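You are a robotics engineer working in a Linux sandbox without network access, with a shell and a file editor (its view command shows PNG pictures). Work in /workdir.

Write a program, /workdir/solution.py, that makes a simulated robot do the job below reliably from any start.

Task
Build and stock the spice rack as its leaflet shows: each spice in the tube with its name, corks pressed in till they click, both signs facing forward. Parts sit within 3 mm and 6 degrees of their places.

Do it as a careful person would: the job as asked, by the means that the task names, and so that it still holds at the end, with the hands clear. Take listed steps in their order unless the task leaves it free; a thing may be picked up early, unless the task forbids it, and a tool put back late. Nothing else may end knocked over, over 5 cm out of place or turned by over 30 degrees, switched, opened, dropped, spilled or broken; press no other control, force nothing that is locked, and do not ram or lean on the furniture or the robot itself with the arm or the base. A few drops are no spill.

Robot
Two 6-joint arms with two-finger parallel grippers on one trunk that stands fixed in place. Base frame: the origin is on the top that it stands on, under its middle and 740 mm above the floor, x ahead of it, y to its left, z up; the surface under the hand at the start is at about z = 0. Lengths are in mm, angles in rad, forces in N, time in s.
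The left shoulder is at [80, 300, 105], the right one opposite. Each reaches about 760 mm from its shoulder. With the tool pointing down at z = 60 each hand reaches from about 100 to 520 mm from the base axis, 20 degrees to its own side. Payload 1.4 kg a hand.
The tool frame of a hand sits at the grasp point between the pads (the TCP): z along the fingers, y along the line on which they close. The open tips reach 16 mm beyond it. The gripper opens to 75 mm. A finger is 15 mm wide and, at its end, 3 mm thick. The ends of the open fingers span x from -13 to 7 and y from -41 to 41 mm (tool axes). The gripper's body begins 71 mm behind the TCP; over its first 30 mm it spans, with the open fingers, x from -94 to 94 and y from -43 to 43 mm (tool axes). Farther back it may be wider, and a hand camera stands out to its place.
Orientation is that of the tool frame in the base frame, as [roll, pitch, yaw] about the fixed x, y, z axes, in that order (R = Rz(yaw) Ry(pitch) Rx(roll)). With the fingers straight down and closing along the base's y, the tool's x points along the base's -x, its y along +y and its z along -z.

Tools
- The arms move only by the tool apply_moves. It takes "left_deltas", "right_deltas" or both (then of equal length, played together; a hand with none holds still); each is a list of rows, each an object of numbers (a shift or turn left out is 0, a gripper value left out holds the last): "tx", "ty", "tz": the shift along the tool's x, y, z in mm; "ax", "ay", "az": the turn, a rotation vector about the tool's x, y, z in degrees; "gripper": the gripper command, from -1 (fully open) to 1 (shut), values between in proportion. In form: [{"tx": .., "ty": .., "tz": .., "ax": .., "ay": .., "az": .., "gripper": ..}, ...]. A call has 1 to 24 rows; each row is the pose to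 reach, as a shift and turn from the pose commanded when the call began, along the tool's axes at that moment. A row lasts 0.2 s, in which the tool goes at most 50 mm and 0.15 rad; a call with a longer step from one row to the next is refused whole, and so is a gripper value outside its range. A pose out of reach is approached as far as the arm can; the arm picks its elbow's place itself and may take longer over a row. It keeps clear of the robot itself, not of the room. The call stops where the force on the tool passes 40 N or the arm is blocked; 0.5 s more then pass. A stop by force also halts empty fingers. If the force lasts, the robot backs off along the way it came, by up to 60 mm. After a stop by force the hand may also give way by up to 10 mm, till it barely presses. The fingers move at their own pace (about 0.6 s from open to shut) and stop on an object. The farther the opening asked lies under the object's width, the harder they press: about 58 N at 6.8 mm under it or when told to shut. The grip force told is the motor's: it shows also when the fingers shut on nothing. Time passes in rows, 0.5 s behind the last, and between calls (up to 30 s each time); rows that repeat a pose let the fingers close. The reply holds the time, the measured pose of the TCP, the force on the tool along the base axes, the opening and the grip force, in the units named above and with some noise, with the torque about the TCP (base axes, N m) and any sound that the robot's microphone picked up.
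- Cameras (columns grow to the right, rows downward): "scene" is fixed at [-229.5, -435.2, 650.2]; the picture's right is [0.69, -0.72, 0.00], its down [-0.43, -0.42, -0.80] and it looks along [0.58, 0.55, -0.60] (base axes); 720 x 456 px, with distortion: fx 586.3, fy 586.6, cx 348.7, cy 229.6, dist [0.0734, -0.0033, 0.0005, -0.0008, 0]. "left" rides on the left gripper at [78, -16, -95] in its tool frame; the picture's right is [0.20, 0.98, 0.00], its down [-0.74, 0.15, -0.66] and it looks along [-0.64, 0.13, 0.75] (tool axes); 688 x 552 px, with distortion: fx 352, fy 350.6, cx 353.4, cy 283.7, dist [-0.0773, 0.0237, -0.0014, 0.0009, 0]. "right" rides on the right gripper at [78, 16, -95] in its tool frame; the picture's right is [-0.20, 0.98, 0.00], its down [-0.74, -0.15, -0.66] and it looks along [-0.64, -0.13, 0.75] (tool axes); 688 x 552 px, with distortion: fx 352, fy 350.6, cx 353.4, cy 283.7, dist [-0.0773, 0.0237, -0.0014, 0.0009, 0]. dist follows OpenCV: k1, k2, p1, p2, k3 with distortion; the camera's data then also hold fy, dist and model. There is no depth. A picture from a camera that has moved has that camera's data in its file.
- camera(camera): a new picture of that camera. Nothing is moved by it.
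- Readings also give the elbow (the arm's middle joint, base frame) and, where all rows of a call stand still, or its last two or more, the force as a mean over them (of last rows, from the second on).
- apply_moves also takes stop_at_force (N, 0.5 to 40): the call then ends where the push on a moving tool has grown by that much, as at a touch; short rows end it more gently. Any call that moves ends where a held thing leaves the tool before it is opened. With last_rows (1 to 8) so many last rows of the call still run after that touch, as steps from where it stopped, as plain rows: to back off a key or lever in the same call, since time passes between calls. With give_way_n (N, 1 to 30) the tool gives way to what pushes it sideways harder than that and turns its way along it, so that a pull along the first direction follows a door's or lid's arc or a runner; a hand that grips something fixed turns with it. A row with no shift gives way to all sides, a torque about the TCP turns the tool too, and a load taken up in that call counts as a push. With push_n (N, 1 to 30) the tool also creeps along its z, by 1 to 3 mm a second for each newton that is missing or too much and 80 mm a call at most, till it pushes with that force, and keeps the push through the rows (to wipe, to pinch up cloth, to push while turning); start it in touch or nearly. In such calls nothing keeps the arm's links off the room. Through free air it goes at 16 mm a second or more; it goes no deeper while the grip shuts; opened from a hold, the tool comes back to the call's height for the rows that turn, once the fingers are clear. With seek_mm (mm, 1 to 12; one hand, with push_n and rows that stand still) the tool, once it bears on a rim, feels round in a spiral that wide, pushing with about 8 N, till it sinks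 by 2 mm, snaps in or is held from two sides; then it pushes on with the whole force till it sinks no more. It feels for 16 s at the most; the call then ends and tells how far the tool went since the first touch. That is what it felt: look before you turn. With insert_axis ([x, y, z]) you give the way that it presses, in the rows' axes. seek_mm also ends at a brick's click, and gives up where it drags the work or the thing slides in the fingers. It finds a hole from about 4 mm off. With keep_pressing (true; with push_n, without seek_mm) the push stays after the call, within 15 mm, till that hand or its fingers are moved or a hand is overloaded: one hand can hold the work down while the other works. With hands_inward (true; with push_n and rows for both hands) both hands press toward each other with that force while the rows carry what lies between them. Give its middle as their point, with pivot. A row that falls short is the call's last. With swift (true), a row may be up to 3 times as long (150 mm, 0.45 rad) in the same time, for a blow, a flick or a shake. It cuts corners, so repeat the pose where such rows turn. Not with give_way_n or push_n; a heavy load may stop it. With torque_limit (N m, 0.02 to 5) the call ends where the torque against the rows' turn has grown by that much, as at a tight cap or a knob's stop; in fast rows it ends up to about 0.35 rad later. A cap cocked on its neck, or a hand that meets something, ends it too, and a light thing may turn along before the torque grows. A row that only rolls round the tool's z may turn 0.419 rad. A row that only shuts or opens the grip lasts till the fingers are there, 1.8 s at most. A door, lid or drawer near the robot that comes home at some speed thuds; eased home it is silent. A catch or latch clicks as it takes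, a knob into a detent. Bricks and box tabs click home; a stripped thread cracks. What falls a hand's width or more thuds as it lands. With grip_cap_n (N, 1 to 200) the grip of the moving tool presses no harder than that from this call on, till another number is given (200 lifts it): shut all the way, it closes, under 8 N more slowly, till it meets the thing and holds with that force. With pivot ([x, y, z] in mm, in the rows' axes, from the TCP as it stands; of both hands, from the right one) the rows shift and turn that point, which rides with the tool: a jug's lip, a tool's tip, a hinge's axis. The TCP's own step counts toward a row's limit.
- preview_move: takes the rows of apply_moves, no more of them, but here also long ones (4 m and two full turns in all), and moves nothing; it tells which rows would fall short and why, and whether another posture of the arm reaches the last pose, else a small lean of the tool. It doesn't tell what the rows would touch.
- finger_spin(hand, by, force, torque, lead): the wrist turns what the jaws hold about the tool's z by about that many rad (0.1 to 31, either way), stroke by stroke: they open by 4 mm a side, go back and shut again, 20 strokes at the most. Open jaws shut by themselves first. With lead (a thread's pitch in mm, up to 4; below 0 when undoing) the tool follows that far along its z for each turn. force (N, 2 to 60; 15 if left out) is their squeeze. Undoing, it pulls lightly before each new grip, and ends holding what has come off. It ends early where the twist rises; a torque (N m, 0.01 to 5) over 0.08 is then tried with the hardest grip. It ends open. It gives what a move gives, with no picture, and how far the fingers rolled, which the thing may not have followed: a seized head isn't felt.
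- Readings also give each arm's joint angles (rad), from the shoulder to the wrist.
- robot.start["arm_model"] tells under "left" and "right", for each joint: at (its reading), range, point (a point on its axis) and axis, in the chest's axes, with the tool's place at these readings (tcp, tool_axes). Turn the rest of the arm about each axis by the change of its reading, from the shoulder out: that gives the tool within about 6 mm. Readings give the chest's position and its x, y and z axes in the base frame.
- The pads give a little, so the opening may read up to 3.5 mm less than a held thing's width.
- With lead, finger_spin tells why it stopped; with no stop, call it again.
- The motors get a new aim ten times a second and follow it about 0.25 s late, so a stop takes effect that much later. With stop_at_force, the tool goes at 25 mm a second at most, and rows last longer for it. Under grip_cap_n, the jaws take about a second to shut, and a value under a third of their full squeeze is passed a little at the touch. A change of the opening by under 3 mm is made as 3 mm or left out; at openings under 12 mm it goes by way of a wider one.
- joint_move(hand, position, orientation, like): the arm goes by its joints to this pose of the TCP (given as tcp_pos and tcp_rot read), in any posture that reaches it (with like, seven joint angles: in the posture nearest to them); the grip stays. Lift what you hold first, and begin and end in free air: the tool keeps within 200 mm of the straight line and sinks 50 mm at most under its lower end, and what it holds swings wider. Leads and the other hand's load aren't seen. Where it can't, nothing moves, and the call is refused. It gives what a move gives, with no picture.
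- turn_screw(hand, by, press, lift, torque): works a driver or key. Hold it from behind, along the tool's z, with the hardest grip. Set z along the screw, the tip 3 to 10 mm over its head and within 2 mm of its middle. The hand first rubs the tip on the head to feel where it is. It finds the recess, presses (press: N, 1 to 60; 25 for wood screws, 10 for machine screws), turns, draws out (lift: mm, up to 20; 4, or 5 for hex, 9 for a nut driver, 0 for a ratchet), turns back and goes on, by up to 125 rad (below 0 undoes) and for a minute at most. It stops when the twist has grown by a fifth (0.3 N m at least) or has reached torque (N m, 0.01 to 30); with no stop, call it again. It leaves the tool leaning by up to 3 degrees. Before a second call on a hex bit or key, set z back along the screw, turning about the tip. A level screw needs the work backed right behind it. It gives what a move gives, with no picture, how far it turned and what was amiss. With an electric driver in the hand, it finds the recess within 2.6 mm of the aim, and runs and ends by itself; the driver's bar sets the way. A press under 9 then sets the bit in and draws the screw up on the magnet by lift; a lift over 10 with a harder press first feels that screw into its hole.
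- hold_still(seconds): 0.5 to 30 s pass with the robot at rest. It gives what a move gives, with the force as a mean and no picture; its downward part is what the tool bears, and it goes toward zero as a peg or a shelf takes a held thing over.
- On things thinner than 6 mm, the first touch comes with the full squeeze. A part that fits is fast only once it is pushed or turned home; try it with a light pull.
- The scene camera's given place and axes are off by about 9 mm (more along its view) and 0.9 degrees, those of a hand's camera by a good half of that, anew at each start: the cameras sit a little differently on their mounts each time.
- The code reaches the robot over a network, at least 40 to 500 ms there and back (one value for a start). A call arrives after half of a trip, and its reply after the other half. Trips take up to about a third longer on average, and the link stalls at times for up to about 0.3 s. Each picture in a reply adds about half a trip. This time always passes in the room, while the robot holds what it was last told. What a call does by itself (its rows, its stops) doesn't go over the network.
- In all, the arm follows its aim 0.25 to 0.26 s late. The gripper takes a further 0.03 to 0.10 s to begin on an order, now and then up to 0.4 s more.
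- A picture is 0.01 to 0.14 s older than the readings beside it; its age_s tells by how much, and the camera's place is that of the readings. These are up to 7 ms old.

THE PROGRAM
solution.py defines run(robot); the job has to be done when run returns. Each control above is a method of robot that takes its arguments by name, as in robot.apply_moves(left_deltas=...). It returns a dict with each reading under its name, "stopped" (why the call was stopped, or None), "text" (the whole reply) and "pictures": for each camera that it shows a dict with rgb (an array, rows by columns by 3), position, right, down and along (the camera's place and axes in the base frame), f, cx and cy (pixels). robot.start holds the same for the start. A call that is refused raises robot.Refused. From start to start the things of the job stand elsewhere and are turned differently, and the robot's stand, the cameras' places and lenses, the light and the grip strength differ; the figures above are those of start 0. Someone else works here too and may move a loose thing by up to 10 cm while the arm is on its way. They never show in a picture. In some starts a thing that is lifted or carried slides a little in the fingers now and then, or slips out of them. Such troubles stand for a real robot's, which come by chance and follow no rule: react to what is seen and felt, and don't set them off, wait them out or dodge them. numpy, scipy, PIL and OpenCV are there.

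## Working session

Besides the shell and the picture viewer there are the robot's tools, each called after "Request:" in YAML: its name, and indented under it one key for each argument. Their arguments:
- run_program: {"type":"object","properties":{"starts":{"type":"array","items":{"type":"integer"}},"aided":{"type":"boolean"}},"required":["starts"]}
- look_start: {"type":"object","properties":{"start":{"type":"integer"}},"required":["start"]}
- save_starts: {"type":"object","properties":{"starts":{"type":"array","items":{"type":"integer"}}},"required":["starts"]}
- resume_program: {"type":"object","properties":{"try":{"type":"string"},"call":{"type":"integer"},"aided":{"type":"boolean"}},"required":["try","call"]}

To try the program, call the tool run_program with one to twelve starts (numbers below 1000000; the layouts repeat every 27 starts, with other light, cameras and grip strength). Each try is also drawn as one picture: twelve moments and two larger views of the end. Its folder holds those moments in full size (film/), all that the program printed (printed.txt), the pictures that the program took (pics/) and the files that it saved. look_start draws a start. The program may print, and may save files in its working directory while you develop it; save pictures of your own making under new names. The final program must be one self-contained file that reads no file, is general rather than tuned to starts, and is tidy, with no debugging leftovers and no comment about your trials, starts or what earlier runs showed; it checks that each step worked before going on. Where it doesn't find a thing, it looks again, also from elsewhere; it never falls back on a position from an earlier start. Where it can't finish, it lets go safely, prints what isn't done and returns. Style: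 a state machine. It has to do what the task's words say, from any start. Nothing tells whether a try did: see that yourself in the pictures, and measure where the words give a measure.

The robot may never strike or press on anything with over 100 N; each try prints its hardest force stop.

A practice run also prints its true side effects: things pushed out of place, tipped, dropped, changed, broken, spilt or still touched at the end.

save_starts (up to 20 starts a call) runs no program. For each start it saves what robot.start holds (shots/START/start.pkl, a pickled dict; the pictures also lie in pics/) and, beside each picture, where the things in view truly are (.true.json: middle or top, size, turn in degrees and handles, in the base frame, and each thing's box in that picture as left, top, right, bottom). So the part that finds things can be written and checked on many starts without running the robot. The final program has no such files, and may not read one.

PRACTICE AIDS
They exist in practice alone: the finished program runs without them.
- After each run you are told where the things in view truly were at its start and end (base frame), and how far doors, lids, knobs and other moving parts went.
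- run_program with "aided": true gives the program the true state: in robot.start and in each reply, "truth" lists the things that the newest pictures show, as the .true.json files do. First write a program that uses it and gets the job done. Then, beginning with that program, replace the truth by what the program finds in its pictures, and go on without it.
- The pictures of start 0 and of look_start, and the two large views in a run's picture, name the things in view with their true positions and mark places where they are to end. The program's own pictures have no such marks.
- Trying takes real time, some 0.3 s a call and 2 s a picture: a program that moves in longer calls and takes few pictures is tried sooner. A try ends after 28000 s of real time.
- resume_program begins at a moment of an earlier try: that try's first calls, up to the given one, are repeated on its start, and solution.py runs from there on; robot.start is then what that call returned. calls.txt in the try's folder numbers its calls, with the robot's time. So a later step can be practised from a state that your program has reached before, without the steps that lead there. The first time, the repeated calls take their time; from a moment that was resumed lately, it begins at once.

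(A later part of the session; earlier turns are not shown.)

Request:
run_program:
  starts: [271,272,273,274,275,276,277,278,279,280,281,282]

```text
start 271: the program ran to its end; ended at 1907 s after 619 calls; force stops 0; side effects: none; picture: runs/044_start271/film.png
truly, at the start (base frame, mm): rack base middle [396.0, 180.0, 11.0], turned -78.0 degrees; top rail middle [166.0, 106.0, 6.0], turned 170.0 degrees; rack upright middle [372.0, -65.0, 42.0], turned -78.0 degrees; red-labelled tube middle [137.0, 399.0, 53.0], turned -97.0 degrees; long cinnamon bark middle [427.0, 349.0, 45.0], turned -90.0 degrees; blue-labelled tube middle [381.0, 463.0, 53.0], turned 5.0 degrees; vanilla pod bundle middle [337.0, 349.0, 47.0], turned -90.0 degrees; green-labelled tube middle [293.0, 203.0, 53.0], turned 147.0 degrees; lemongrass stalk middle [247.0, 349.0, 47.0], turned -90.0 degrees; header sign middle [438.0, -22.0, 90.0], turned -78.0 degrees; price sign middle [301.0, -52.0, 23.0], turned -78.0 degrees; cork stopper middle [180.0, -38.0, 13.0], turned -60.0 degrees; cork stopper middle [231.0, -95.0, 13.0], turned 14.0 degrees; cork stopper middle [148.0, -173.0, 13.0], turned 99.0 degrees; burr spindle middle [465.0, -250.0, 64.0], turned -90.0 degrees; iron bridge middle [410.0, -215.0, 27.0], turned -90.0 degrees
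truly, at the end (base frame, mm): rack base middle [397.0, 180.0, 11.0], turned -78.0 degrees; top rail middle [396.0, 180.0, 76.0], turned 102.0 degrees; rack upright middle [377.0, 268.0, 46.0], turned -78.0 degrees; rack upright middle [415.0, 92.0, 46.0], turned -78.0 degrees; red-labelled tube middle [385.0, 230.0, 63.0], turned 140.0 degrees; long cinnamon bark middle [384.0, 230.0, 54.0], turned -107.0 degrees; blue-labelled tube middle [396.0, 180.0, 63.0], turned -42.0 degrees; vanilla pod bundle middle [395.0, 181.0, 56.0], turned -122.0 degrees; green-labelled tube middle [407.0, 128.0, 63.0], turned 143.0 degrees; lemongrass stalk middle [409.0, 129.0, 56.0], turned -168.0 degrees; header sign middle [432.0, 188.0, 95.0], turned -78.0 degrees; price sign middle [363.0, 172.0, 28.0], turned -78.0 degrees; cork stopper middle [385.0, 230.0, 117.0], turned -32.0 degrees; cork stopper middle [396.0, 180.0, 117.0], turned 41.0 degrees; cork stopper middle [407.0, 128.0, 117.0], turned -172.0 degrees; filling stand middle [337.0, 380.0, 9.0], turned -90.0 degrees
left upright: in place
right upright: in place
top rail: in place
red tube: in place
blue tube: in place
green tube: in place
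cinnamon: in place
vanilla: in place
lemongrass: in place
cork of the red tube: in place
cork of the blue tube: in place
GRASP: the left arm didn't get through: it fell short
cork of the green tube: in place
price sign: in place
header sign: in place
The spice rack is built and stocked.

start 272: the program ran to its end; ended at 1960 s after 629 calls; force stops 0; side effects: none; picture: runs/044_start272/film.png
truly, at the start (base frame, mm): rack base middle [398.0, 189.0, 11.0], turned -75.0 degrees; top rail middle [238.0, 64.0, 6.0], turned -95.0 degrees; rack upright middle [374.0, 1.0, 42.0], turned -87.0 degrees; rack upright middle [377.0, -55.0, 42.0], turned -87.0 degrees; red-labelled tube middle [261.0, 277.0, 53.0], turned -27.0 degrees; long cinnamon bark middle [427.0, 349.0, 45.0], turned -90.0 degrees; blue-labelled tube middle [458.0, 455.0, 53.0], turned -74.0 degrees; vanilla pod bundle middle [337.0, 349.0, 47.0], turned -90.0 degrees; green-labelled tube middle [167.0, 316.0, 53.0], turned 1.0 degrees; lemongrass stalk middle [247.0, 349.0, 47.0], turned -90.0 degrees; header sign middle [450.0, -24.0, 90.0], turned -87.0 degrees; price sign middle [309.0, -30.0, 23.0], turned -87.0 degrees; cork stopper middle [139.0, -160.0, 13.0], turned 161.0 degrees; cork stopper middle [357.0, -184.0, 13.0], turned 97.0 degrees; cork stopper middle [120.0, 145.0, 13.0], turned 175.0 degrees; burr spindle middle [465.0, -250.0, 64.0], turned -90.0 degrees
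truly, at the end (base frame, mm): rack base middle [398.0, 189.0, 11.0], turned -75.0 degrees; top rail middle [398.0, 188.0, 76.0], turned -75.0 degrees; rack upright middle [375.0, 275.0, 46.0], turned -75.0 degrees; rack upright middle [421.0, 102.0, 46.0], turned -75.0 degrees; red-labelled tube middle [384.0, 238.0, 63.0], turned -59.0 degrees; long cinnamon bark middle [385.0, 238.0, 54.0], turned -104.0 degrees; blue-labelled tube middle [397.0, 189.0, 63.0], turned -104.0 degrees; vanilla pod bundle middle [397.0, 189.0, 56.0], turned -120.0 degrees; green-labelled tube middle [411.0, 138.0, 63.0], turned -103.0 degrees; lemongrass stalk middle [411.0, 138.0, 56.0], turned -164.0 degrees; header sign middle [433.0, 197.0, 95.0], turned -75.0 degrees; price sign middle [364.0, 179.0, 28.0], turned -75.0 degrees; cork stopper middle [397.0, 189.0, 117.0], turned 176.0 degrees; cork stopper middle [384.0, 238.0, 117.0], turned 173.0 degrees; cork stopper middle [411.0, 138.0, 117.0], turned 161.0 degrees; filling stand middle [337.0, 380.0, 9.0], turned -90.0 degrees
left upright: in place
right upright: in place
top rail: in place
red tube: in place
blue tube: in place
green tube: in place
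cinnamon: in place
vanilla: in place
lemongrass: in place
cork of the red tube: in place
cork of the blue tube: in place
cork of the green tube: in place
price sign: in place
header sign: in place
The spice rack is built and stocked.

start 273: the program ran to its end; ended at 2104 s after 627 calls; force stops 0; side effects: none; picture: runs/044_start273/film.png
truly, at the start (base frame, mm): rack base middle [383.0, 358.0, 11.0], turned -99.0 degrees; top rail middle [227.0, 361.0, 6.0], turned -90.0 degrees; rack upright middle [377.0, 193.0, 42.0], turned -90.0 degrees; rack upright middle [377.0, 137.0, 42.0], turned -90.0 degrees; red-labelled tube middle [307.0, 669.0, 53.0], turned -18.0 degrees; long cinnamon bark middle [427.0, 549.0, 45.0], turned -90.0 degrees; blue-labelled tube middle [122.0, 507.0, 53.0], turned -133.0 degrees; vanilla pod bundle middle [337.0, 549.0, 47.0], turned -90.0 degrees; green-labelled tube middle [178.0, 535.0, 53.0], turned -1.0 degrees; lemongrass stalk middle [247.0, 549.0, 47.0], turned -90.0 degrees; header sign middle [451.0, 165.0, 90.0], turned -90.0 degrees; price sign middle [310.0, 165.0, 23.0], turned -90.0 degrees; cork stopper middle [236.0, 202.0, 13.0], turned 108.0 degrees; cork stopper middle [218.0, 83.0, 13.0], turned -20.0 degrees; cork stopper middle [521.0, 125.0, 13.0], turned 24.0 degrees; steel crank middle [367.0, -381.0, 9.0], turned -90.0 degrees
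truly, at the end (base frame, mm): rack base middle [383.0, 358.0, 11.0], turned -99.0 degrees; top rail middle [384.0, 358.0, 76.0], turned -99.0 degrees; rack upright middle [370.0, 269.0, 46.0], turned -99.0 degrees; rack upright middle [398.0, 447.0, 46.0], turned -99.0 degrees; red-labelled tube middle [391.0, 410.0, 63.0], turned -59.0 degrees; long cinnamon bark middle [386.0, 410.0, 54.0], turned -95.0 degrees; blue-labelled tube middle [383.0, 358.0, 63.0], turned -172.0 degrees; vanilla pod bundle middle [383.0, 357.0, 56.0], turned -129.0 degrees; green-labelled tube middle [375.0, 307.0, 63.0], turned -56.0 degrees; lemongrass stalk middle [375.0, 306.0, 56.0], turned -129.0 degrees; header sign middle [419.0, 352.0, 95.0], turned -99.0 degrees; price sign middle [348.0, 363.0, 28.0], turned -99.0 degrees; cork stopper middle [391.0, 410.0, 117.0], turned 144.0 degrees; cork stopper middle [383.0, 358.0, 117.0], turned 63.0 degrees; cork stopper middle [375.0, 307.0, 117.0], turned 165.0 degrees; steel crank middle [367.0, -381.0, 9.0], turned -90.0 degrees
cork of the green tube: found
left upright: in place
right upright: in place
top rail: in place
red tube: in place
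blue tube: in place
green tube: in place
cinnamon: in place
vanilla: in place
lemongrass: in place
cork of the red tube: in place
cork of the blue tube: in place
cork of the green tube: in place
price sign: in place
header sign: in place
The spice rack is built and stocked.

start 274: the program ran to its end; ended at 2005 s after 620 calls; force stops 0; side effects: none; picture: runs/044_start274/film.png
truly, at the start (base frame, mm): rack base middle [417.0, 84.0, 11.0], turned -84.0 degrees; top rail middle [190.0, 159.0, 6.0], turned 0.0 degrees; rack upright middle [377.0, -107.0, 42.0], turned -90.0 degrees; rack upright middle [377.0, -163.0, 42.0], turned -90.0 degrees; red-labelled tube middle [164.0, 298.0, 53.0], turned 64.0 degrees; long cinnamon bark middle [428.0, 266.0, 45.0], turned -95.0 degrees; blue-labelled tube middle [433.0, 325.0, 58.0], turned -95.0 degrees; vanilla pod bundle middle [338.0, 273.0, 47.0], turned -95.0 degrees; green-labelled tube middle [239.0, 15.0, 53.0], turned 129.0 degrees; lemongrass stalk middle [248.0, 281.0, 47.0], turned -95.0 degrees; header sign middle [451.0, -135.0, 90.0], turned -90.0 degrees; price sign middle [310.0, -135.0, 23.0], turned -90.0 degrees; cork stopper middle [121.0, -72.0, 13.0], turned 176.0 degrees; cork stopper middle [139.0, 0.0, 13.0], turned 156.0 degrees; cork stopper middle [313.0, 28.0, 13.0], turned -71.0 degrees; iron bridge middle [410.0, -315.0, 27.0], turned -90.0 degrees
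truly, at the end (base frame, mm): rack base middle [417.0, 83.0, 11.0], turned -84.0 degrees; top rail middle [416.0, 83.0, 76.0], turned -84.0 degrees; rack upright middle [408.0, 172.0, 46.0], turned -84.0 degrees; rack upright middle [426.0, -6.0, 46.0], turned -84.0 degrees; red-labelled tube middle [411.0, 135.0, 63.0], turned -6.0 degrees; long cinnamon bark middle [412.0, 137.0, 54.0], turned -111.0 degrees; blue-labelled tube middle [416.0, 83.0, 63.0], turned -128.0 degrees; vanilla pod bundle middle [416.0, 85.0, 56.0], turned -112.0 degrees; green-labelled tube middle [421.0, 31.0, 63.0], turned 150.0 degrees; lemongrass stalk middle [421.0, 31.0, 56.0], turned -174.0 degrees; header sign middle [453.0, 87.0, 95.0], turned -84.0 degrees; price sign middle [382.0, 79.0, 28.0], turned -84.0 degrees; cork stopper middle [416.0, 83.0, 117.0], turned -148.0 degrees; cork stopper middle [411.0, 135.0, 117.0], turned -167.0 degrees; cork stopper middle [421.0, 31.0, 117.0], turned -80.0 degrees; napkin middle [128.0, 517.0, 17.0], its own corners [[145.0, 559.0, 1.0], [205.0, 531.0, 13.0], [173.0, 482.0, 10.0], [17.0, 543.0, 1.0]], 30% lying open
left upright: in place
right upright: in place
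top rail: in place
red tube: in place
blue tube: in place
green tube: in place
cinnamon: in place
vanilla: in place
lemongrass: in place
cork of the red tube: in place
cork of the blue tube: in place
cork of the green tube: in place
price sign: in place
header sign: in place
The spice rack is built and stocked.

start 275: the program ran to its end; ended at 1986 s after 641 calls; force stops 0; side effects: none; picture: runs/044_start275/film.png
truly, at the start (base frame, mm): rack base middle [338.0, 380.0, 11.0], turned -91.0 degrees; top rail middle [232.0, 340.0, 6.0], turned 80.0 degrees; rack upright middle [377.0, 193.0, 42.0], turned -90.0 degrees; rack upright middle [377.0, 137.0, 42.0], turned -90.0 degrees; red-labelled tube middle [95.0, 509.0, 53.0], turned -3.0 degrees; long cinnamon bark middle [427.0, 549.0, 45.0], turned -90.0 degrees; blue-labelled tube middle [397.0, 661.0, 53.0], turned 9.0 degrees; vanilla pod bundle middle [337.0, 549.0, 47.0], turned -90.0 degrees; green-labelled tube middle [312.0, 660.0, 53.0], turned 62.0 degrees; lemongrass stalk middle [247.0, 549.0, 47.0], turned -90.0 degrees; header sign middle [451.0, 165.0, 90.0], turned -90.0 degrees; price sign middle [310.0, 165.0, 23.0], turned -90.0 degrees; cork stopper middle [147.0, 444.0, 13.0], turned -149.0 degrees; cork stopper middle [208.0, 16.0, 13.0], turned -16.0 degrees; steel crank middle [367.0, -381.0, 9.0], turned -90.0 degrees; walnut mill box middle [402.0, -210.0, 67.0], turned -90.0 degrees
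truly, at the end (base frame, mm): rack base middle [338.0, 380.0, 11.0], turned -91.0 degrees; top rail middle [339.0, 380.0, 76.0], turned 89.0 degrees; rack upright middle [337.0, 291.0, 46.0], turned -91.0 degrees; rack upright middle [341.0, 470.0, 46.0], turned -91.0 degrees; red-labelled tube middle [340.0, 432.0, 63.0], turned -77.0 degrees; long cinnamon bark middle [341.0, 432.0, 54.0], turned -76.0 degrees; blue-labelled tube middle [339.0, 380.0, 63.0], turned -22.0 degrees; vanilla pod bundle middle [339.0, 380.0, 56.0], turned -121.0 degrees; green-labelled tube middle [338.0, 328.0, 63.0], turned 14.0 degrees; lemongrass stalk middle [338.0, 328.0, 56.0], turned -137.0 degrees; header sign middle [376.0, 379.0, 95.0], turned -91.0 degrees; price sign middle [303.0, 380.0, 28.0], turned -91.0 degrees; cork stopper middle [339.0, 380.0, 117.0], turned -58.0 degrees; cork stopper middle [340.0, 432.0, 117.0], turned -104.0 degrees; cork stopper middle [338.0, 328.0, 117.0], turned 102.0 degrees; filling stand middle [337.0, 580.0, 9.0], turned -90.0 degrees
left upright: in place
right upright: in place
top rail: in place
red tube: in place
blue tube: in place
green tube: in place
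cinnamon: in place
vanilla: in place
lemongrass: in place
cork of the red tube: in place
cork of the blue tube: in place
cork of the green tube: in place
price sign: in place
header sign: in place
The spice rack is built and stocked.

start 276: the program ran to its end; ended at 2039 s after 641 calls; force stops 0; side effects: none; picture: runs/044_start276/film.png
truly, at the start (base frame, mm): rack base middle [376.0, 388.0, 11.0], turned -107.0 degrees; top rail middle [203.0, 378.0, 6.0], turned -55.0 degrees; rack upright middle [375.0, 204.0, 42.0], turned -91.0 degrees; rack upright middle [374.0, 148.0, 42.0], turned -91.0 degrees; red-labelled tube middle [92.0, 531.0, 53.0], turned 87.0 degrees; long cinnamon bark middle [409.0, 561.0, 45.0], turned -93.0 degrees; blue-labelled tube middle [338.0, 670.0, 53.0], turned -169.0 degrees; vanilla pod bundle middle [319.0, 566.0, 47.0], turned -93.0 degrees; green-labelled tube middle [78.0, 459.0, 53.0], turned -144.0 degrees; lemongrass stalk middle [229.0, 571.0, 47.0], turned -93.0 degrees; header sign middle [448.0, 174.0, 90.0], turned -91.0 degrees; price sign middle [307.0, 177.0, 23.0], turned -91.0 degrees; cork stopper middle [122.0, 93.0, 13.0], turned -150.0 degrees; cork stopper middle [102.0, 172.0, 13.0], turned 105.0 degrees; steel crank middle [367.0, -381.0, 9.0], turned -90.0 degrees; card stand middle [379.0, 176.0, 20.0], turned -91.0 degrees
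truly, at the end (base frame, mm): rack base middle [376.0, 388.0, 11.0], turned -106.0 degrees; top rail middle [377.0, 388.0, 76.0], turned 73.0 degrees; rack upright middle [351.0, 302.0, 46.0], turned -107.0 degrees; rack upright middle [402.0, 475.0, 46.0], turned -106.0 degrees; red-labelled tube middle [392.0, 438.0, 63.0], turned 26.0 degrees; long cinnamon bark middle [392.0, 437.0, 54.0], turned -104.0 degrees; blue-labelled tube middle [377.0, 388.0, 63.0], turned 159.0 degrees; vanilla pod bundle middle [376.0, 387.0, 56.0], turned -122.0 degrees; green-labelled tube middle [362.0, 338.0, 63.0], turned 110.0 degrees; lemongrass stalk middle [361.0, 338.0, 56.0], turned -151.0 degrees; header sign middle [412.0, 379.0, 95.0], turned -106.0 degrees; price sign middle [343.0, 399.0, 28.0], turned -106.0 degrees; cork stopper middle [377.0, 388.0, 117.0], turned -139.0 degrees; cork stopper middle [392.0, 438.0, 117.0], turned -61.0 degrees; cork stopper middle [362.0, 338.0, 117.0], turned 178.0 degrees; filling stand middle [320.0, 597.0, 9.0], turned -93.0 degrees
left upright: in place
right upright: in place
top rail: in place
red tube: in place
blue tube: in place
green tube: in place
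cinnamon: in place
vanilla: in place
lemongrass: in place
cork of the red tube: in place
cork of the blue tube: in place
cork of the green tube: in place
price sign: in place
header sign: in place
The spice rack is built and stocked.

start 277: the program ran to its end; ended at 1976 s after 626 calls; force stops 0; side effects: none; picture: runs/044_start277/film.png
truly, at the start (base frame, mm): rack base middle [371.0, 58.0, 11.0], turned -87.0 degrees; top rail middle [245.0, 56.0, 6.0], turned -92.0 degrees; rack upright middle [349.0, -125.0, 42.0], turned -84.0 degrees; rack upright middle [355.0, -181.0, 42.0], turned -84.0 degrees; red-labelled tube middle [180.0, 321.0, 53.0], turned -113.0 degrees; long cinnamon bark middle [438.0, 244.0, 45.0], turned -89.0 degrees; blue-labelled tube middle [436.0, 304.0, 58.0], turned -89.0 degrees; vanilla pod bundle middle [348.0, 241.0, 47.0], turned -89.0 degrees; green-labelled tube middle [353.0, 363.0, 53.0], turned -53.0 degrees; lemongrass stalk middle [258.0, 239.0, 47.0], turned -89.0 degrees; header sign middle [425.0, -145.0, 90.0], turned -84.0 degrees; price sign middle [286.0, -160.0, 23.0], turned -84.0 degrees; cork stopper middle [492.0, -188.0, 13.0], turned 93.0 degrees; cork stopper middle [148.0, 139.0, 13.0], turned 58.0 degrees; cork stopper middle [152.0, -31.0, 13.0], turned 57.0 degrees; iron bridge middle [410.0, -315.0, 27.0], turned -90.0 degrees
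truly, at the end (base frame, mm): rack base middle [371.0, 58.0, 11.0], turned -87.0 degrees; top rail middle [371.0, 58.0, 76.0], turned -87.0 degrees; rack upright middle [366.0, 148.0, 46.0], turned -87.0 degrees; rack upright middle [376.0, -32.0, 46.0], turned -87.0 degrees; red-labelled tube middle [368.0, 110.0, 63.0], turned 175.0 degrees; long cinnamon bark middle [368.0, 110.0, 54.0], turned -101.0 degrees; blue-labelled tube middle [371.0, 58.0, 63.0], turned -133.0 degrees; vanilla pod bundle middle [372.0, 58.0, 56.0], turned -118.0 degrees; green-labelled tube middle [374.0, 6.0, 63.0], turned -110.0 degrees; lemongrass stalk middle [376.0, 7.0, 56.0], turned -131.0 degrees; header sign middle [407.0, 59.0, 95.0], turned -87.0 degrees; price sign middle [336.0, 55.0, 28.0], turned -86.0 degrees; cork stopper middle [374.0, 6.0, 117.0], turned 128.0 degrees; cork stopper middle [371.0, 58.0, 117.0], turned 18.0 degrees; cork stopper middle [368.0, 110.0, 117.0], turned 75.0 degrees; napkin middle [128.0, 517.0, 17.0], its own corners [[145.0, 559.0, 1.0], [205.0, 531.0, 13.0], [173.0, 482.0, 10.0], [17.0, 543.0, 1.0]], 30% lying open
cork of the green tube: found
left upright: in place
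right upright: in place
top rail: in place
red tube: in place
blue tube: in place
green tube: in place
cinnamon: in place
vanilla: in place
lemongrass: in place
cork of the red tube: in place
cork of the blue tube: in place
cork of the green tube: in place
price sign: in place
header sign: in place
The spice rack is built and stocked.

start 278: the program ran to its end; ended at 2062 s after 655 calls; force stops 0; side effects: none; picture: runs/044_start278/film.png
truly, at the start (base frame, mm): rack base middle [407.0, 84.0, 11.0], turned -100.0 degrees; top rail middle [191.0, 137.0, 6.0], turned -11.0 degrees; rack upright middle [277.0, -109.0, 42.0], turned -88.0 degrees; rack upright middle [279.0, -165.0, 42.0], turned -88.0 degrees; red-labelled tube middle [337.0, 309.0, 58.0], turned -90.0 degrees; long cinnamon bark middle [427.0, 249.0, 45.0], turned -90.0 degrees; blue-labelled tube middle [269.0, 363.0, 53.0], turned 112.0 degrees; vanilla pod bundle middle [337.0, 249.0, 47.0], turned -90.0 degrees; green-labelled tube middle [386.0, 361.0, 53.0], turned 57.0 degrees; lemongrass stalk middle [247.0, 249.0, 47.0], turned -90.0 degrees; header sign middle [352.0, -135.0, 90.0], turned -88.0 degrees; price sign middle [211.0, -139.0, 23.0], turned -88.0 degrees; cork stopper middle [212.0, -15.0, 13.0], turned 6.0 degrees; cork stopper middle [128.0, 7.0, 13.0], turned -119.0 degrees; cork stopper middle [296.0, -15.0, 13.0], turned -58.0 degrees; iron bridge middle [410.0, -315.0, 27.0], turned -90.0 degrees
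truly, at the end (base frame, mm): rack base middle [407.0, 84.0, 11.0], turned -101.0 degrees; top rail middle [406.0, 83.0, 76.0], turned 79.0 degrees; rack upright middle [423.0, 172.0, 46.0], turned -101.0 degrees; rack upright middle [390.0, -5.0, 46.0], turned -101.0 degrees; red-labelled tube middle [416.0, 135.0, 63.0], turned -115.0 degrees; long cinnamon bark middle [416.0, 135.0, 54.0], turned -114.0 degrees; blue-labelled tube middle [406.0, 84.0, 63.0], turned 57.0 degrees; vanilla pod bundle middle [405.0, 84.0, 56.0], turned -100.0 degrees; green-labelled tube middle [397.0, 33.0, 63.0], turned 7.0 degrees; lemongrass stalk middle [397.0, 32.0, 56.0], turned -141.0 degrees; header sign middle [441.0, 77.0, 95.0], turned -101.0 degrees; price sign middle [372.0, 90.0, 28.0], turned -100.0 degrees; cork stopper middle [406.0, 84.0, 117.0], turned -102.0 degrees; cork stopper middle [416.0, 135.0, 117.0], turned -85.0 degrees; cork stopper middle [397.0, 33.0, 117.0], turned -53.0 degrees; napkin middle [128.0, 517.0, 17.0], its own corners [[145.0, 559.0, 1.0], [205.0, 531.0, 13.0], [173.0, 482.0, 10.0], [17.0, 543.0, 1.0]], 30% lying open
left upright: in place
right upright: in place
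top rail: in place
red tube: in place
blue tube: in place
green tube: in place
cinnamon: in place
vanilla: in place
lemongrass: in place
cork of the red tube: in place
GRASP: the cork of the blue tube isn't where it was
cork of the blue tube: found
cork of the green tube: in place
cork of the blue tube: in place
price sign: in place
header sign: in place
The spice rack is built and stocked.

start 279: the program ran to its end; ended at 1911 s after 598 calls; force stops 0; side effects: none; picture: runs/044_start279/film.png
truly, at the start (base frame, mm): rack base middle [369.0, 267.0, 11.0], turned -110.0 degrees; top rail middle [172.0, 273.0, 6.0], turned 76.0 degrees; rack upright middle [377.0, 93.0, 42.0], turned -90.0 degrees; rack upright middle [377.0, 37.0, 42.0], turned -90.0 degrees; red-labelled tube middle [141.0, 440.0, 53.0], turned 54.0 degrees; long cinnamon bark middle [427.0, 449.0, 45.0], turned -90.0 degrees; blue-labelled tube middle [150.0, 555.0, 53.0], turned 76.0 degrees; vanilla pod bundle middle [337.0, 449.0, 47.0], turned -90.0 degrees; green-labelled tube middle [519.0, 503.0, 53.0], turned 178.0 degrees; lemongrass stalk middle [247.0, 449.0, 47.0], turned -90.0 degrees; header sign middle [451.0, 65.0, 90.0], turned -90.0 degrees; price sign middle [310.0, 65.0, 23.0], turned -90.0 degrees; cork stopper middle [160.0, -84.0, 13.0], turned -132.0 degrees; cork stopper middle [181.0, 51.0, 13.0], turned -75.0 degrees; cork stopper middle [249.0, -9.0, 13.0], turned 178.0 degrees; walnut mill box middle [402.0, -310.0, 67.0], turned -90.0 degrees
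truly, at the end (base frame, mm): rack base middle [368.0, 267.0, 11.0], turned -110.0 degrees; top rail middle [368.0, 267.0, 76.0], turned -110.0 degrees; rack upright middle [337.0, 182.0, 46.0], turned -110.0 degrees; rack upright middle [399.0, 352.0, 46.0], turned -110.0 degrees; red-labelled tube middle [386.0, 315.0, 63.0], turned -55.0 degrees; long cinnamon bark middle [386.0, 315.0, 54.0], turned -95.0 degrees; blue-labelled tube middle [368.0, 266.0, 63.0], turned -3.0 degrees; vanilla pod bundle middle [368.0, 266.0, 56.0], turned -124.0 degrees; green-labelled tube middle [350.0, 218.0, 63.0], turned 143.0 degrees; lemongrass stalk middle [349.0, 218.0, 56.0], turned -155.0 degrees; header sign middle [402.0, 255.0, 95.0], turned -110.0 degrees; price sign middle [335.0, 278.0, 28.0], turned -109.0 degrees; cork stopper middle [368.0, 266.0, 117.0], turned 60.0 degrees; cork stopper middle [386.0, 315.0, 117.0], turned 40.0 degrees; cork stopper middle [350.0, 218.0, 117.0], turned 158.0 degrees; filling stand middle [337.0, 480.0, 9.0], turned -90.0 degrees
left upright: in place
right upright: in place
top rail: in place
red tube: in place
blue tube: in place
green tube: in place
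cinnamon: in place
vanilla: in place
lemongrass: in place
cork of the red tube: in place
cork of the blue tube: in place
cork of the green tube: in place
price sign: in place
header sign: in place
The spice rack is built and stocked.

start 280: the program ran to its end; ended at 1852 s after 611 calls; force stops 0; side effects: none; picture: runs/044_start280/film.png
truly, at the start (base frame, mm): rack base middle [398.0, 195.0, 11.0], turned -97.0 degrees; top rail middle [188.0, 112.0, 6.0], turned -7.0 degrees; rack upright middle [316.0, 14.0, 42.0], turned -87.0 degrees; rack upright middle [319.0, -42.0, 42.0], turned -87.0 degrees; long cinnamon bark middle [427.0, 349.0, 45.0], turned -90.0 degrees; blue-labelled tube middle [132.0, 442.0, 53.0], turned 105.0 degrees; vanilla pod bundle middle [337.0, 349.0, 47.0], turned -90.0 degrees; green-labelled tube middle [162.0, 297.0, 53.0], turned -148.0 degrees; lemongrass stalk middle [247.0, 349.0, 47.0], turned -90.0 degrees; header sign middle [392.0, -10.0, 90.0], turned -87.0 degrees; price sign middle [251.0, -18.0, 23.0], turned -87.0 degrees; cork stopper middle [466.0, -19.0, 13.0], turned 123.0 degrees; cork stopper middle [273.0, 270.0, 13.0], turned 114.0 degrees; cork stopper middle [183.0, -48.0, 13.0], turned -69.0 degrees; burr spindle middle [465.0, -250.0, 64.0], turned -90.0 degrees; iron bridge middle [410.0, -215.0, 27.0], turned -90.0 degrees
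truly, at the end (base frame, mm): rack base middle [398.0, 195.0, 11.0], turned -97.0 degrees; top rail middle [397.0, 195.0, 76.0], turned -97.0 degrees; rack upright middle [408.0, 284.0, 46.0], turned -97.0 degrees; rack upright middle [387.0, 106.0, 46.0], turned -97.0 degrees; red-labelled tube middle [404.0, 246.0, 63.0], turned -125.0 degrees; long cinnamon bark middle [406.0, 246.0, 54.0], turned -97.0 degrees; blue-labelled tube middle [397.0, 195.0, 63.0], turned -22.0 degrees; vanilla pod bundle middle [398.0, 195.0, 56.0], turned -126.0 degrees; green-labelled tube middle [391.0, 144.0, 63.0], turned 96.0 degrees; lemongrass stalk middle [392.0, 145.0, 56.0], turned -159.0 degrees; header sign middle [433.0, 192.0, 95.0], turned -97.0 degrees; price sign middle [363.0, 199.0, 28.0], turned -97.0 degrees; cork stopper middle [391.0, 144.0, 117.0], turned 147.0 degrees; cork stopper middle [397.0, 195.0, 117.0], turned 34.0 degrees; cork stopper middle [404.0, 246.0, 117.0], turned 0.0 degrees; napkin middle [128.0, 617.0, 17.0], its own corners [[145.0, 659.0, 1.0], [205.0, 631.0, 13.0], [173.0, 582.0, 10.0], [17.0, 643.0, 1.0]], 30% lying open
cork of the green tube: found
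left upright: in place
right upright: in place
top rail: in place
red tube: in place
blue tube: in place
GRASP: the right arm didn't get through: it fell short
GRASP: the right arm didn't get through: it fell short
green tube: in place
cinnamon: in place
vanilla: in place
lemongrass: in place
cork of the red tube: in place
cork of the blue tube: in place
cork of the green tube: in place
price sign: in place
header sign: in place
The spice rack is built and stocked.

start 281: the program ran to its end; ended at 1738 s after 577 calls; force stops 0; side effects: none; picture: runs/044_start281/film.png
truly, at the start (base frame, mm): rack base middle [415.0, 267.0, 11.0], turned -94.0 degrees; top rail middle [287.0, 293.0, 6.0], turned -88.0 degrees; rack upright middle [361.0, 93.0, 42.0], turned -89.0 degrees; rack upright middle [362.0, 37.0, 42.0], turned -89.0 degrees; red-labelled tube middle [503.0, 556.0, 53.0], turned -6.0 degrees; long cinnamon bark middle [427.0, 449.0, 45.0], turned -90.0 degrees; vanilla pod bundle middle [337.0, 449.0, 47.0], turned -90.0 degrees; green-labelled tube middle [221.0, 364.0, 53.0], turned 92.0 degrees; lemongrass stalk middle [247.0, 449.0, 47.0], turned -90.0 degrees; header sign middle [435.0, 67.0, 90.0], turned -89.0 degrees; price sign middle [294.0, 64.0, 23.0], turned -89.0 degrees; cork stopper middle [222.0, 28.0, 13.0], turned -83.0 degrees; cork stopper middle [110.0, -22.0, 13.0], turned -31.0 degrees; cork stopper middle [206.0, 209.0, 13.0], turned 18.0 degrees; walnut mill box middle [402.0, -310.0, 67.0], turned -90.0 degrees; napkin middle [128.0, 717.0, 17.0], its own corners [[145.0, 759.0, 1.0], [205.0, 731.0, 13.0], [173.0, 682.0, 10.0], [17.0, 743.0, 1.0]], 30% lying open
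truly, at the end (base frame, mm): rack base middle [415.0, 267.0, 11.0], turned -94.0 degrees; top rail middle [415.0, 267.0, 76.0], turned -94.0 degrees; rack upright middle [409.0, 177.0, 46.0], turned -94.0 degrees; rack upright middle [421.0, 357.0, 46.0], turned -94.0 degrees; red-labelled tube middle [419.0, 319.0, 63.0], turned -26.0 degrees; long cinnamon bark middle [420.0, 318.0, 54.0], turned -109.0 degrees; blue-labelled tube middle [416.0, 266.0, 63.0], turned 84.0 degrees; vanilla pod bundle middle [416.0, 267.0, 56.0], turned -124.0 degrees; green-labelled tube middle [412.0, 215.0, 63.0], turned 13.0 degrees; lemongrass stalk middle [412.0, 216.0, 56.0], turned -154.0 degrees; header sign middle [451.0, 265.0, 95.0], turned -94.0 degrees; price sign middle [380.0, 269.0, 28.0], turned -94.0 degrees; cork stopper middle [412.0, 215.0, 117.0], turned -87.0 degrees; cork stopper middle [416.0, 266.0, 117.0], turned 132.0 degrees; cork stopper middle [419.0, 319.0, 117.0], turned -1.0 degrees; filling stand middle [337.0, 480.0, 9.0], turned -90.0 degrees
left upright: in place
right upright: in place
top rail: in place
red tube: in place
blue tube: in place
green tube: in place
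cinnamon: in place
vanilla: in place
lemongrass: in place
cork of the red tube: in place
cork of the blue tube: in place
cork of the green tube: in place
price sign: in place
header sign: in place
The spice rack is built and stocked.

start 282: the program ran to its end; ended at 2040 s after 626 calls; force stops 0; side effects: none; picture: runs/044_start282/film.png
truly, at the start (base frame, mm): rack base middle [384.0, 72.0, 11.0], turned -92.0 degrees; top rail middle [251.0, 81.0, 6.0], turned -86.0 degrees; rack upright middle [332.0, -103.0, 42.0], turned -101.0 degrees; rack upright middle [321.0, -157.0, 42.0], turned -101.0 degrees; red-labelled tube middle [275.0, 364.0, 53.0], turned 173.0 degrees; long cinnamon bark middle [417.0, 238.0, 45.0], turned -92.0 degrees; blue-labelled tube middle [119.0, 164.0, 53.0], turned 117.0 degrees; vanilla pod bundle middle [327.0, 241.0, 47.0], turned -92.0 degrees; green-labelled tube middle [181.0, 145.0, 53.0], turned -138.0 degrees; lemongrass stalk middle [237.0, 244.0, 47.0], turned -92.0 degrees; header sign middle [399.0, -145.0, 90.0], turned -101.0 degrees; price sign middle [261.0, -117.0, 23.0], turned -101.0 degrees; cork stopper middle [178.0, -89.0, 13.0], turned -26.0 degrees; cork stopper middle [153.0, 39.0, 13.0], turned -115.0 degrees; cork stopper middle [169.0, -178.0, 13.0], turned -7.0 degrees; iron bridge middle [410.0, -315.0, 27.0], turned -90.0 degrees
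truly, at the end (base frame, mm): rack base middle [384.0, 72.0, 11.0], turned -91.0 degrees; top rail middle [384.0, 73.0, 76.0], turned -91.0 degrees; rack upright middle [386.0, 162.0, 46.0], turned -91.0 degrees; rack upright middle [382.0, -18.0, 46.0], turned -91.0 degrees; red-labelled tube middle [385.0, 125.0, 63.0], turned 111.0 degrees; long cinnamon bark middle [386.0, 125.0, 54.0], turned -122.0 degrees; blue-labelled tube middle [384.0, 73.0, 63.0], turned 116.0 degrees; vanilla pod bundle middle [384.0, 73.0, 56.0], turned -106.0 degrees; green-labelled tube middle [383.0, 21.0, 63.0], turned -171.0 degrees; lemongrass stalk middle [383.0, 21.0, 56.0], turned -167.0 degrees; header sign middle [421.0, 72.0, 95.0], turned -91.0 degrees; price sign middle [350.0, 72.0, 28.0], turned -91.0 degrees; cork stopper middle [384.0, 73.0, 117.0], turned -12.0 degrees; cork stopper middle [385.0, 125.0, 117.0], turned -86.0 degrees; cork stopper middle [383.0, 21.0, 117.0], turned 8.0 degrees; napkin middle [128.0, 517.0, 17.0], its own corners [[145.0, 559.0, 1.0], [205.0, 531.0, 13.0], [173.0, 482.0, 10.0], [17.0, 543.0, 1.0]], 30% lying open
left upright: in place
right upright: in place
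top rail: in place
red tube: in place
blue tube: in place
green tube: in place
cinnamon: in place
vanilla: in place
lemongrass: in place
cork of the red tube: in place
cork of the blue tube: in place
cork of the green tube: in place
price sign: in place
header sign: in place
The spice rack is built and stocked.
```

```bash
cd /workdir; grep -h "   second" runs/044_start*/trace.txt | sort | cut -c1-90; for s in 273; do awk '/^REACH.*cinnamon/,/^REACH.*vanilla/' runs/044_start$s/trace.txt | cut -c1-160; done
```

```text
   second cinnamon 0.0 [ 0.1  1.  -0.1]
   second cinnamon 0.0 [ 0.1 -1.1 -0.1]
   second cinnamon 0.0 [ 2.3 -2.9 -0.2]
   second cinnamon 0.0 [ 3.2 -2.1  0.1]
   second cinnamon 0.0 [-0.  -0.4 -0. ]
   second cinnamon 0.0 [-0.3  0.1 -0.1]
   second cinnamon 0.0 [-0.3 -0.8  0. ]
   second cinnamon 0.0 [-0.4  0.3 -0. ]
   second cinnamon 0.0 [-0.4 -0.  -0.1]
   second cinnamon 0.0 [-0.5  0.9 -0.1]
   second cinnamon 0.0 [-1.6  0.2  0. ]
   second cinnamon 0.0 [0.4 0.4 0. ]
   second cork of the blue tube 0.25 [-0.2 -0.1 -0.1]
   second cork of the blue tube 0.26 [ 0.2  0.1 -0. ]
   second cork of the blue tube 0.31 [ 0.2  0.2 -0.2]
   second cork of the blue tube 0.32 [0.3 0.1 0. ]
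   second cork of the blue tube 0.33 [ 0.1 -0.2  0.2]
   second cork of the blue tube 0.36 [ 0.1 -0.3  0.1]
   second cork of the blue tube 0.41 [-0.2  0.3 -0.1]
   second cork of the blue tube 0.43 [-0.2 -0.2 -0.3]
   second cork of the blue tube 0.5 [0.2 0.3 0.4]
   second cork of the blue tube 0.7 [ 0.6 -0.3  0.2]
   second cork of the blue tube 0.73 [ 0.1 -0.4  0.6]
   second cork of the blue tube 0.88 [-0.7 -0.2 -0.4]
   second header sign 0.39 [-0.2  1.6  0.3]
   second header sign 0.5 [0.2 1.9 0.2]
   second header sign 0.56 [-0.   1.6  0.5]
   second header sign 0.71 [0.  2.2 0.1]
   second header sign 0.77 [ 0.   1.5 -0.8]
   second header sign 0.78 [0.  1.9 0.6]
   second header sign 0.81 [-0.6  1.9  0.3]
   second header sign 0.85 [0.3 0.9 0.5]
   second header sign 0.98 [-0.7  0.9  0.4]
   second header sign 1.04 [-0.3  0.8  0.7]
   second header sign 1.13 [-0.5  0.6  0.3]
   second header sign 1.59 [ 1.4  0.8 -0.1]
   second lemongrass 0.0 [ 0.9 -0.3 -0.2]
   second lemongrass 0.0 [ 1.1 -0.2 -0. ]
   second lemongrass 0.0 [ 7.   0.3 -0.8]
   second lemongrass 0.0 [-0.1 -1.  -0.1]
   second lemongrass 0.0 [-0.2 -1.1 -0.1]
   second lemongrass 0.0 [-0.3  0.7  0. ]
   second lemongrass 0.0 [-0.3 -0.1 -0. ]
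   second lemongrass 0.0 [-0.5 -0.6 -0.1]
   second lemongrass 0.0 [-0.7 -0.5 -0. ]
   second lemongrass 0.0 [-0.8  0.1  0. ]
   second lemongrass 0.0 [-1.   0.4  0.2]
   second lemongrass 0.0 [0.7 0.9 0. ]
   second right upright 0.22 [ 0.1 -0.   0.2]
   second right upright 0.25 [ 0.1 -0.2 -0.1]
   second right upright 0.32 [-0.2 -0.   0.3]
   second right upright 0.37 [-0.3 -0.  -0.2]
   second right upright 0.42 [-0.4  0.1 -0. ]
   second right upright 0.5 [-0.1 -0.4 -0.3]
   second right upright 0.56 [-0.1 -0.3  0.5]
   second right upright 0.56 [-0.2  0.1  0.5]
   second right upright 0.59 [ 0.3 -0.4 -0.3]
   second right upright 0.62 [ 0.2  0.  -0.6]
   second right upright 0.7 [ 0.1 -0.1 -0.7]
   second right upright 0.83 [-0.4  0.3 -0.7]
REACH #290 t906 r771 cinnamon [427.  547.4   5.7]
   pic 293
    spot         sup 0.80 n  63 [-0.6  2.5 -0.8  0.   0.   0. ] w2.5
GRASP #293 t912 r773 cinnamon
   pic 298
    spot         sup 0.78 n  63 [ 0.5 -0.1 -0.2 -0.   0.   0. ] w1.5
   gap 10.9
   pic 305
    look_at_grip sup 0.87 n  52 [-0.7  0.5 -0.   0.  -0.  -0. ] w2.5
CARRY #305 t948 r785 cinnamon
AIM #306 t952 r787 cinnamon 0
   pic 307
    look_at_grip sup 0.87 n  52 [-0.4  0.2  0.3  0.  -0.  -0. ] w2.5
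    locate_holder sup 0.84 n 174 [ 1.   0.2  0.4 -0.   0.   0.1] w2.5
    tube_sway    sup 0.68 n  68 [-0.   0.   0.  -0.  -0.2  0. ] w0.5
   sway [0.1 0.3 0. ]
   pic 311
    look_at_grip sup 0.88 n  52 [ 0.   0.   0.1  0.  -0.  -0. ] w2.5
    locate_holder sup 0.84 n 187 [ 0.9  0.4  0.5 -0.  -0.   0.2] w2.5
    tube_sway    sup 0.71 n  69 [-0.  -0.   0.  -0.  -0.1  0. ] w0.5
   sway [0.1 0.3 0. ]
   sink 50.0 True [-0.   0.3 48.9 -0.1  0.2  0.3] [1.  0.1]
   sink 0 True [ 0.  -0.4 -0.9 -0.2  0.1 -0. ] [1.  0.1]
CENTRE #321 t1025 r819 cinnamon
   pic 322
    look_at_grip sup 0.69 n  24 [-0.7 -0.1 -0.3  0.   0.  -0. ] w2.5
    locate_holder sup 0.80 n 246 [ 0.7 -0.1  0.8 -0.1 -0.   0.1] w2.5
    tube_sway    sup 0.68 n  69 [-0.2 -0.   0.  -0.  -0.   0. ] w0.5
   sway [0.  0.2 0. ]
   centred 326 [ 1.4  0.7  0.5 -0.1 -0.   0. ] [1.  0.1]
RELEASE #326 t1048 r830 cinnamon
CHECK #328 t1051 r831 cinnamon
   pic 329
    locate_holder sup 0.82 n 247 [-0.  -0.2  0.8 -0.  -0.   0. ] w2.5
    judge:cinnamon sup 0.50 n  31 [-0.3 -1.5 -0.1  3.1 -1.3  0. ] w3
SECOND #329 t0 r0 cinnamon
   pic 331
   pic 334
    locate_holder sup 0.77 n 259 [-1.1 -0.6  0.7 -0.   0.   0.2] w2.5
    judge:cinnamon sup 0.58 n  27 [ 0.2 -2.  -0.1  2.6  0.3  0. ] w3
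    locate_holder sup 0.79 n 355 [-0.4  1.   0.2  0.  -0.   0. ] w2.5
    judge:cinnamon sup 0.40 n  29 [ 0.7 -1.2 -0.1  2.5  2.2  0. ] w3
   second cinnamon 0.0 [ 2.3 -2.9 -0.2]
   plan vanilla l21(0.1,0.2) cpu87
REACH #334 t1065 r839 vanilla [337.7 547.2   5.7]
```

```bash
cd /workdir && for s in 271 280; do grep -n "TROUBLE" -B10 -A4 runs/044_start$s/trace.txt | cut -c1-230; done; for s in runs/044_start*; do echo $s; awk '/^INSPECT/,/^END/' $s/trace.txt | grep -c pic; done | paste - -
```

```text
391-    judge:cork of the blue tube sup 0.74 n 156 [ 0.4 -0.5  0.1  0.1  0.2  0. ] w1
392-    locate_holder sup 0.68 n 254 [ 0.4  1.3  0.8 -0.  -0.1  0.1] w2.5
393-    judge:cork of the blue tube sup 0.77 n 155 [ 0.  -0.4  0.2 -0.5  0.5  0. ] w1
394-   second cork of the blue tube 0.33 [ 0.1 -0.2  0.2]
395-   plan cork of the green tube l14(0.8,0.2) cpu104
396-REACH #471 t1441 r1047 cork of the green tube [ 149.5 -173.6    0.5]
397-   pic 475
398-    spot         sup 0.73 n 154 [ 1.4 -1.3  2.5 -0.  -0.   0. ] w2.5
399-GRASP #475 t1452 r1051 cork of the green tube
400-   short apply_moves 478 arm can: row 2 (row 2: the arm would meet the robot's body; short by 12.0 mm and 0.035 rad)
401:  TROUBLE the left arm didn't get through: it fell short
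402-RECOVER #478 t1456 r1052 cork of the green tube
403-   short preview_move 482 l short: row 6 (row 6: the arm would meet the robot's body; short by 4.0 mm and 0.017 rad; no clear posture reaches the last pos
404-   plan cork of the green tube l21(0.6,0.3) cpu109
405-REACH #485 t1460 r1078 cork of the green tube [ 150.9 -174.9    3. ]
162-   pic 255
163-    locate_holder sup 0.67 n 486 [0.1 0.6 0.2 0.1 0.  0.1] w2.5
164-    judge:blue tube sup 0.66 n 104 [ 0.2 -0.7  0.9 -0.  -0.1  0. ] w1
165-   short preview_move 256 w 6 (row 6: the arm can't take that pose from this posture; short by 156.0 mm and 4.049 rad; no clear posture reaches the last p
166-   plan green tube r69(1.1,1.7) cpu78
167-REACH #258 t729 r674 green tube [162.4 298.   -0.5]
168-   pic 263
169-    spot         sup 0.76 n 142 [-0.6  1.6  3.3  0.  -0.   0. ] w2.5
170-GRASP #263 t748 r679 green tube
171-   short apply_moves 266 he arm can: row 1 (row 1: the arm would meet the other arm; short by 4.0 mm and 0.017 rad)
172:  TROUBLE the right arm didn't get through: it fell short
173-RECOVER #266 t752 r680 green tube
174-   plan green tube r76(0.9,1.7) cpu80
175-REACH #271 t756 r684 green tube [161.8 299.6   2.9]
176-   pic 274
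177-    spot         sup 0.78 n 135 [ 2.8  0.9  0.1  0.  -0.   0. ] w2.5
178-GRASP #274 t761 r685 green tube
179-   pic 279
180-    spot         sup 0.76 n 131 [-2.2 -0.2 -0.   0.  -0.   0. ] w1.5
181-   short apply_moves 281 he arm can: row 1 (row 1: the arm would meet the other arm; short by 4.0 mm and 0.017 rad)
182:  TROUBLE the right arm didn't get through: it fell short
183-RECOVER #281 t782 r692 green tube
184-   plan green tube r76(1.0,1.7) cpu82
185-REACH #286 t787 r696 green tube [162.5 300.4   2.9]
186-   pic 289
runs/044_start271	3
runs/044_start272	3
runs/044_start273	3
runs/044_start274	3
runs/044_start275	3
runs/044_start276	3
runs/044_start277	3
runs/044_start278	3
runs/044_start279	3
runs/044_start280	3
runs/044_start281	3
runs/044_start282	3
```

```bash
cd /workdir && ls runs/044_start273 && cat tools/sp7.py | head -50; cat src/tilt.py; for d in runs/039_*; do echo $d; cat $d/printed.txt | cut -c1-200 | head -30; done; grep -n "def stick_kind" -A22 lib/60_parts.py
```

```text
calls.txt
film
film.png
mk
pd
pics
printed.txt
solution.py
trace.txt
from dev import *
N={'cinnamon':'long cinnamon bark','vanilla':'vanilla pod bundle','lemongrass':'lemongrass stalk'}
NAR=(2.5,0.6,1.2,0.05,0.05,0.05)
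for run in sys.argv[1:]:
    tr=trace(run)
    for k,name in N.items():
        P={s:[n for ss,p,n in tr if ss==s and p==k] for s in('REACH','GRASP','AIM','CENTRE')}
        if len(P['REACH'])!=1 or len(P['GRASP'])!=2 or len(P['AIM'])+len(P['CENTRE'])!=3: continue
        arms,B=run_state(run,P['REACH'][0]);B.fix_rack();part=[x for x in B.parts if x.name==k][0]
        p1,p2,*ps=[run_pic(run,n,arms) for n in (*P['REACH'],*P['GRASP'],*P['AIM'],*P['CENTRE'])]
        T=B.spot(p1,part,part.T,(2.5,5,12));T=B.spot(p2,part,T,(1.5,4));tool=p2.calibration.tool(p2.q)
        g=min((g for g in part.kind.grips),key=lambda g:norm(untwist(inv(g.tool)@inv(T@pose(rot_z(math.atan2(-(inv(T)@tool)[0,1],(inv(T)@tool)[1,1]))))@tool)*[1,1,1,100,100,100]))
        grip=g0=g.tool;part.T=None;out=[]
        for p in ps:
            at=p.calibration.tool(p.q)
            F,fit=locate_widely(p,part.shape,at@inv(grip),[NAR],B.things(),at,(4,2));grip=inv(F)@at
            e=(grip@inv(g0))[:3,3]*-1;t=[t for t in (p.truth or []) if t['name']==name]
            out.append('%.2f(%4.1f %4.1f)'%(fit.support,e[0],e[2]))
        sl=[]
        for dz,tilt in((4,0),(8,0),(3,5),(3,-5),(5,10),(5,-10)):
            p=ps[2];at=p.calibration.tool(p.q)
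            F,fit=locate_widely(p,part.shape,at@twist([0,0,-dz,0,tilt*DEG,0])@inv(grip),[NAR],B.things(),at,(4,2))
            sl.append('%.2f(%2.0f)'%(fit.support,norm((F-at@inv(grip))[:2,3])))
        print(k[0],run[4:],*out,'|',*sl,flush=True)
TN={'cinnamon':'long cinnamon bark','vanilla':'vanilla pod bundle','lemongrass':'lemongrass stalk'}
OUT=[];LAST={}
_note=Arm.note
def note(arm,reply):
    if reply.get('truth') is not None: LAST['truth']=reply['truth']
    return _note(arm,reply)
Arm.note=note
def tru(name):
    t=[t for t in LAST.get('truth',[]) if t['name']==TN[name]]
    return t[0] if t else None
def scan(job,tag,n=22):
    arm,hold,part=job.arm,job.hold,job.part
    rng=np.random.default_rng(len(OUT));T0=arm.calibration.tool(arm.aim-arm.bias);c=apply(hold.part_pose(),45*Z);rows=[]
    arm.wait();rows.append((arm.T,arm.q,tru(part.name)))
    for k in range(n):
        a=k*2.4;r=[0.5,1.5,0.7,1.7,1.2][k%5]*DEG
        R=turn(r*np.array([math.cos(a),math.sin(a),0]))
        arm.ease(pose(R@T0[:3,:3],c+R@(T0[:3,3]-c)),4,0.6);rows.append((arm.T,arm.q,tru(part.name)))
    arm.ease(T0)
    OUT.append(dict(tag=tag,name=part.name,rows=rows,T=hold.T,grips=list(GR),base=job.bench.base.T,cam=arm.calibration.camera(arm.q)));pickle.dump(OUT,open('tilt.pkl','wb'))
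GR=[]
_lag=Job.look_at_grip
def look_at_grip(job):
    if job.part.kind.drop and not GR: GR.append(job.hold.grip.tool)
    p=_lag(job)
    if job.part.kind.drop: GR.append(job.hold.grip.tool)
    return p
Job.look_at_grip=look_at_grip
_take=Job.take
def take(job):
    GR.clear();s=_take(job)
    if job.part.kind.drop: job.arm.ease(job.hold.tool(job.hold.rise));job.arm.snapshot();scan(job,'pick')
    return s
Job.take=take
_release=Job.release
def release(job):
    if job.part.kind.drop and job.part.put_in:
        scan(job,'place');job.arm.wait();a=tru(job.part.name);T=job.arm.T
        s=_release(job);job.arm.snapshot();LAST['truth']=ST['truth']
        OUT.append(dict(tag='drop',name=job.part.name,a=a,b=tru(job.part.name),T=T,base=[t for t in LAST['truth'] if t['name']=='rack base']));pickle.dump(OUT,open('tilt.pkl','wb'))
        return s
    return _release(job)
Job.release=release
_reach=Job.reach
def reach(job):
    if job.part.step>5 and job.away_from is None: raise Abort('spices done')
    return _reach(job)
Job.reach=reach
runs/039_start100
left upright: in place
right upright: in place
top rail: in place
red tube: in place
blue tube: in place
green tube: in place
cinnamon: in place
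vanilla: in place
lemongrass: in place
ABORT spices done
runs/039_start103
left upright: in place
right upright: in place
top rail: in place
red tube: in place
blue tube: in place
green tube: in place
cinnamon: in place
vanilla: in place
lemongrass: in place
ABORT spices done
runs/039_start112
left upright: in place
right upright: in place
top rail: in place
red tube: in place
blue tube: in place
green tube: in place
cinnamon: in place
vanilla: in place
lemongrass: in place
ABORT spices done
runs/039_start147
left upright: in place
right upright: in place
top rail: in place
red tube: in place
blue tube: in place
green tube: in place
cinnamon: in place
vanilla: in place
lemongrass: in place
ABORT spices done
runs/039_start153
left upright: in place
right upright: in place
top rail: in place
red tube: in place
blue tube: in place
green tube: in place
cinnamon: in place
vanilla: in place
lemongrass: in place
ABORT spices done
runs/039_start208
left upright: in place
right upright: in place
top rail: in place
red tube: in place
blue tube: in place
green tube: in place
cinnamon: in place
vanilla: in place
lemongrass: in place
ABORT spices done
runs/039_start216
cork of the blue tube: not found
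cork of the blue tube: not found
cork of the blue tube: found
cork of the green tube: found
left upright: in place
right upright: in place
top rail: in place
red tube: in place
blue tube: in place
green tube: in place
cinnamon: in place
vanilla: in place
lemongrass: in place
ABORT spices done
runs/039_start219
cork of the green tube: found
left upright: in place
right upright: in place
top rail: in place
red tube: in place
blue tube: in place
green tube: in place
cinnamon: in place
vanilla: in place
lemongrass: in place
ABORT spices done
runs/039_start228
cork of the blue tube: found
cork of the green tube: not found
cork of the green tube: found
left upright: in place
right upright: in place
top rail: in place
red tube: in place
blue tube: in place
green tube: in place
cinnamon: in place
vanilla: in place
lemongrass: in place
ABORT spices done
runs/039_start94
left upright: in place
right upright: in place
top rail: in place
red tube: in place
blue tube: in place
green tube: in place
cinnamon: in place
vanilla: in place
lemongrass: in place
ABORT spices done
125:def stick_kind(shape, **options):
126-    floor = shape.height - 20
127-    grips = leaning_grips(shape, (floor + 12) * Z, 0, range(0, 71, 7), 20, 12, floor=floor, play=11)
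128-    return rolling_kind(shape, grips, floor + 9, entry=101, drop=105 - floor, reversible=True, **options)
129-
130-
131-def cork_grips():
132-    """Grips on the cap. To get at a cork by the arm's own foot, some take it farther out, leaning back or sideways too."""
133-    grips = {tilt: make_grip(CORK, (4.5 * (tilt < -10), 0, 19), 0, tilt, 30, abs(tilt - 14) / 25, 11.5, depth=7)
134-             for tilt in range(-42, 50, 7)}
135-    skews = [pose(rot_x(angle * DEG), 19 * (Z - rot_x(angle * DEG) @ Z)) for angle in (-11, 11)]
136-    return [*grips.values(), *(replace(grips[tilt], tool=skew @ grips[tilt].tool, cost=3.5, skew=skew)
137-                               for tilt in (-21, -35) for skew in skews)]
138-
139-
140-def rail_grips():
141-    """Grips across the rail, best at its middle. With no room on one side, a finger goes into the middle hole."""
142-    across = [make_grip(RAIL, (x, 0, 6), 0, tilt, 48, abs(tilt - 5) / 25 + abs(x) / 13, 2, play=11, depth=7)
143-              for x in (0, -22, 22, -44, 44) for tilt in range(-42, 43, 7)]
144-    by_wall = [make_grip(RAIL, (min(tilt / 5 - 3, 0), y, 6), 0, tilt, 12.5, 7 + abs(tilt - 21) / 15, 1.5, play=7, depth=5)
145-               for y in (-18.5, 18.5) for tilt in range(0, 43, 7)]
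146-    return across + [replace(grip, exit_angles=(0,)) for grip in by_wall]
147-
```

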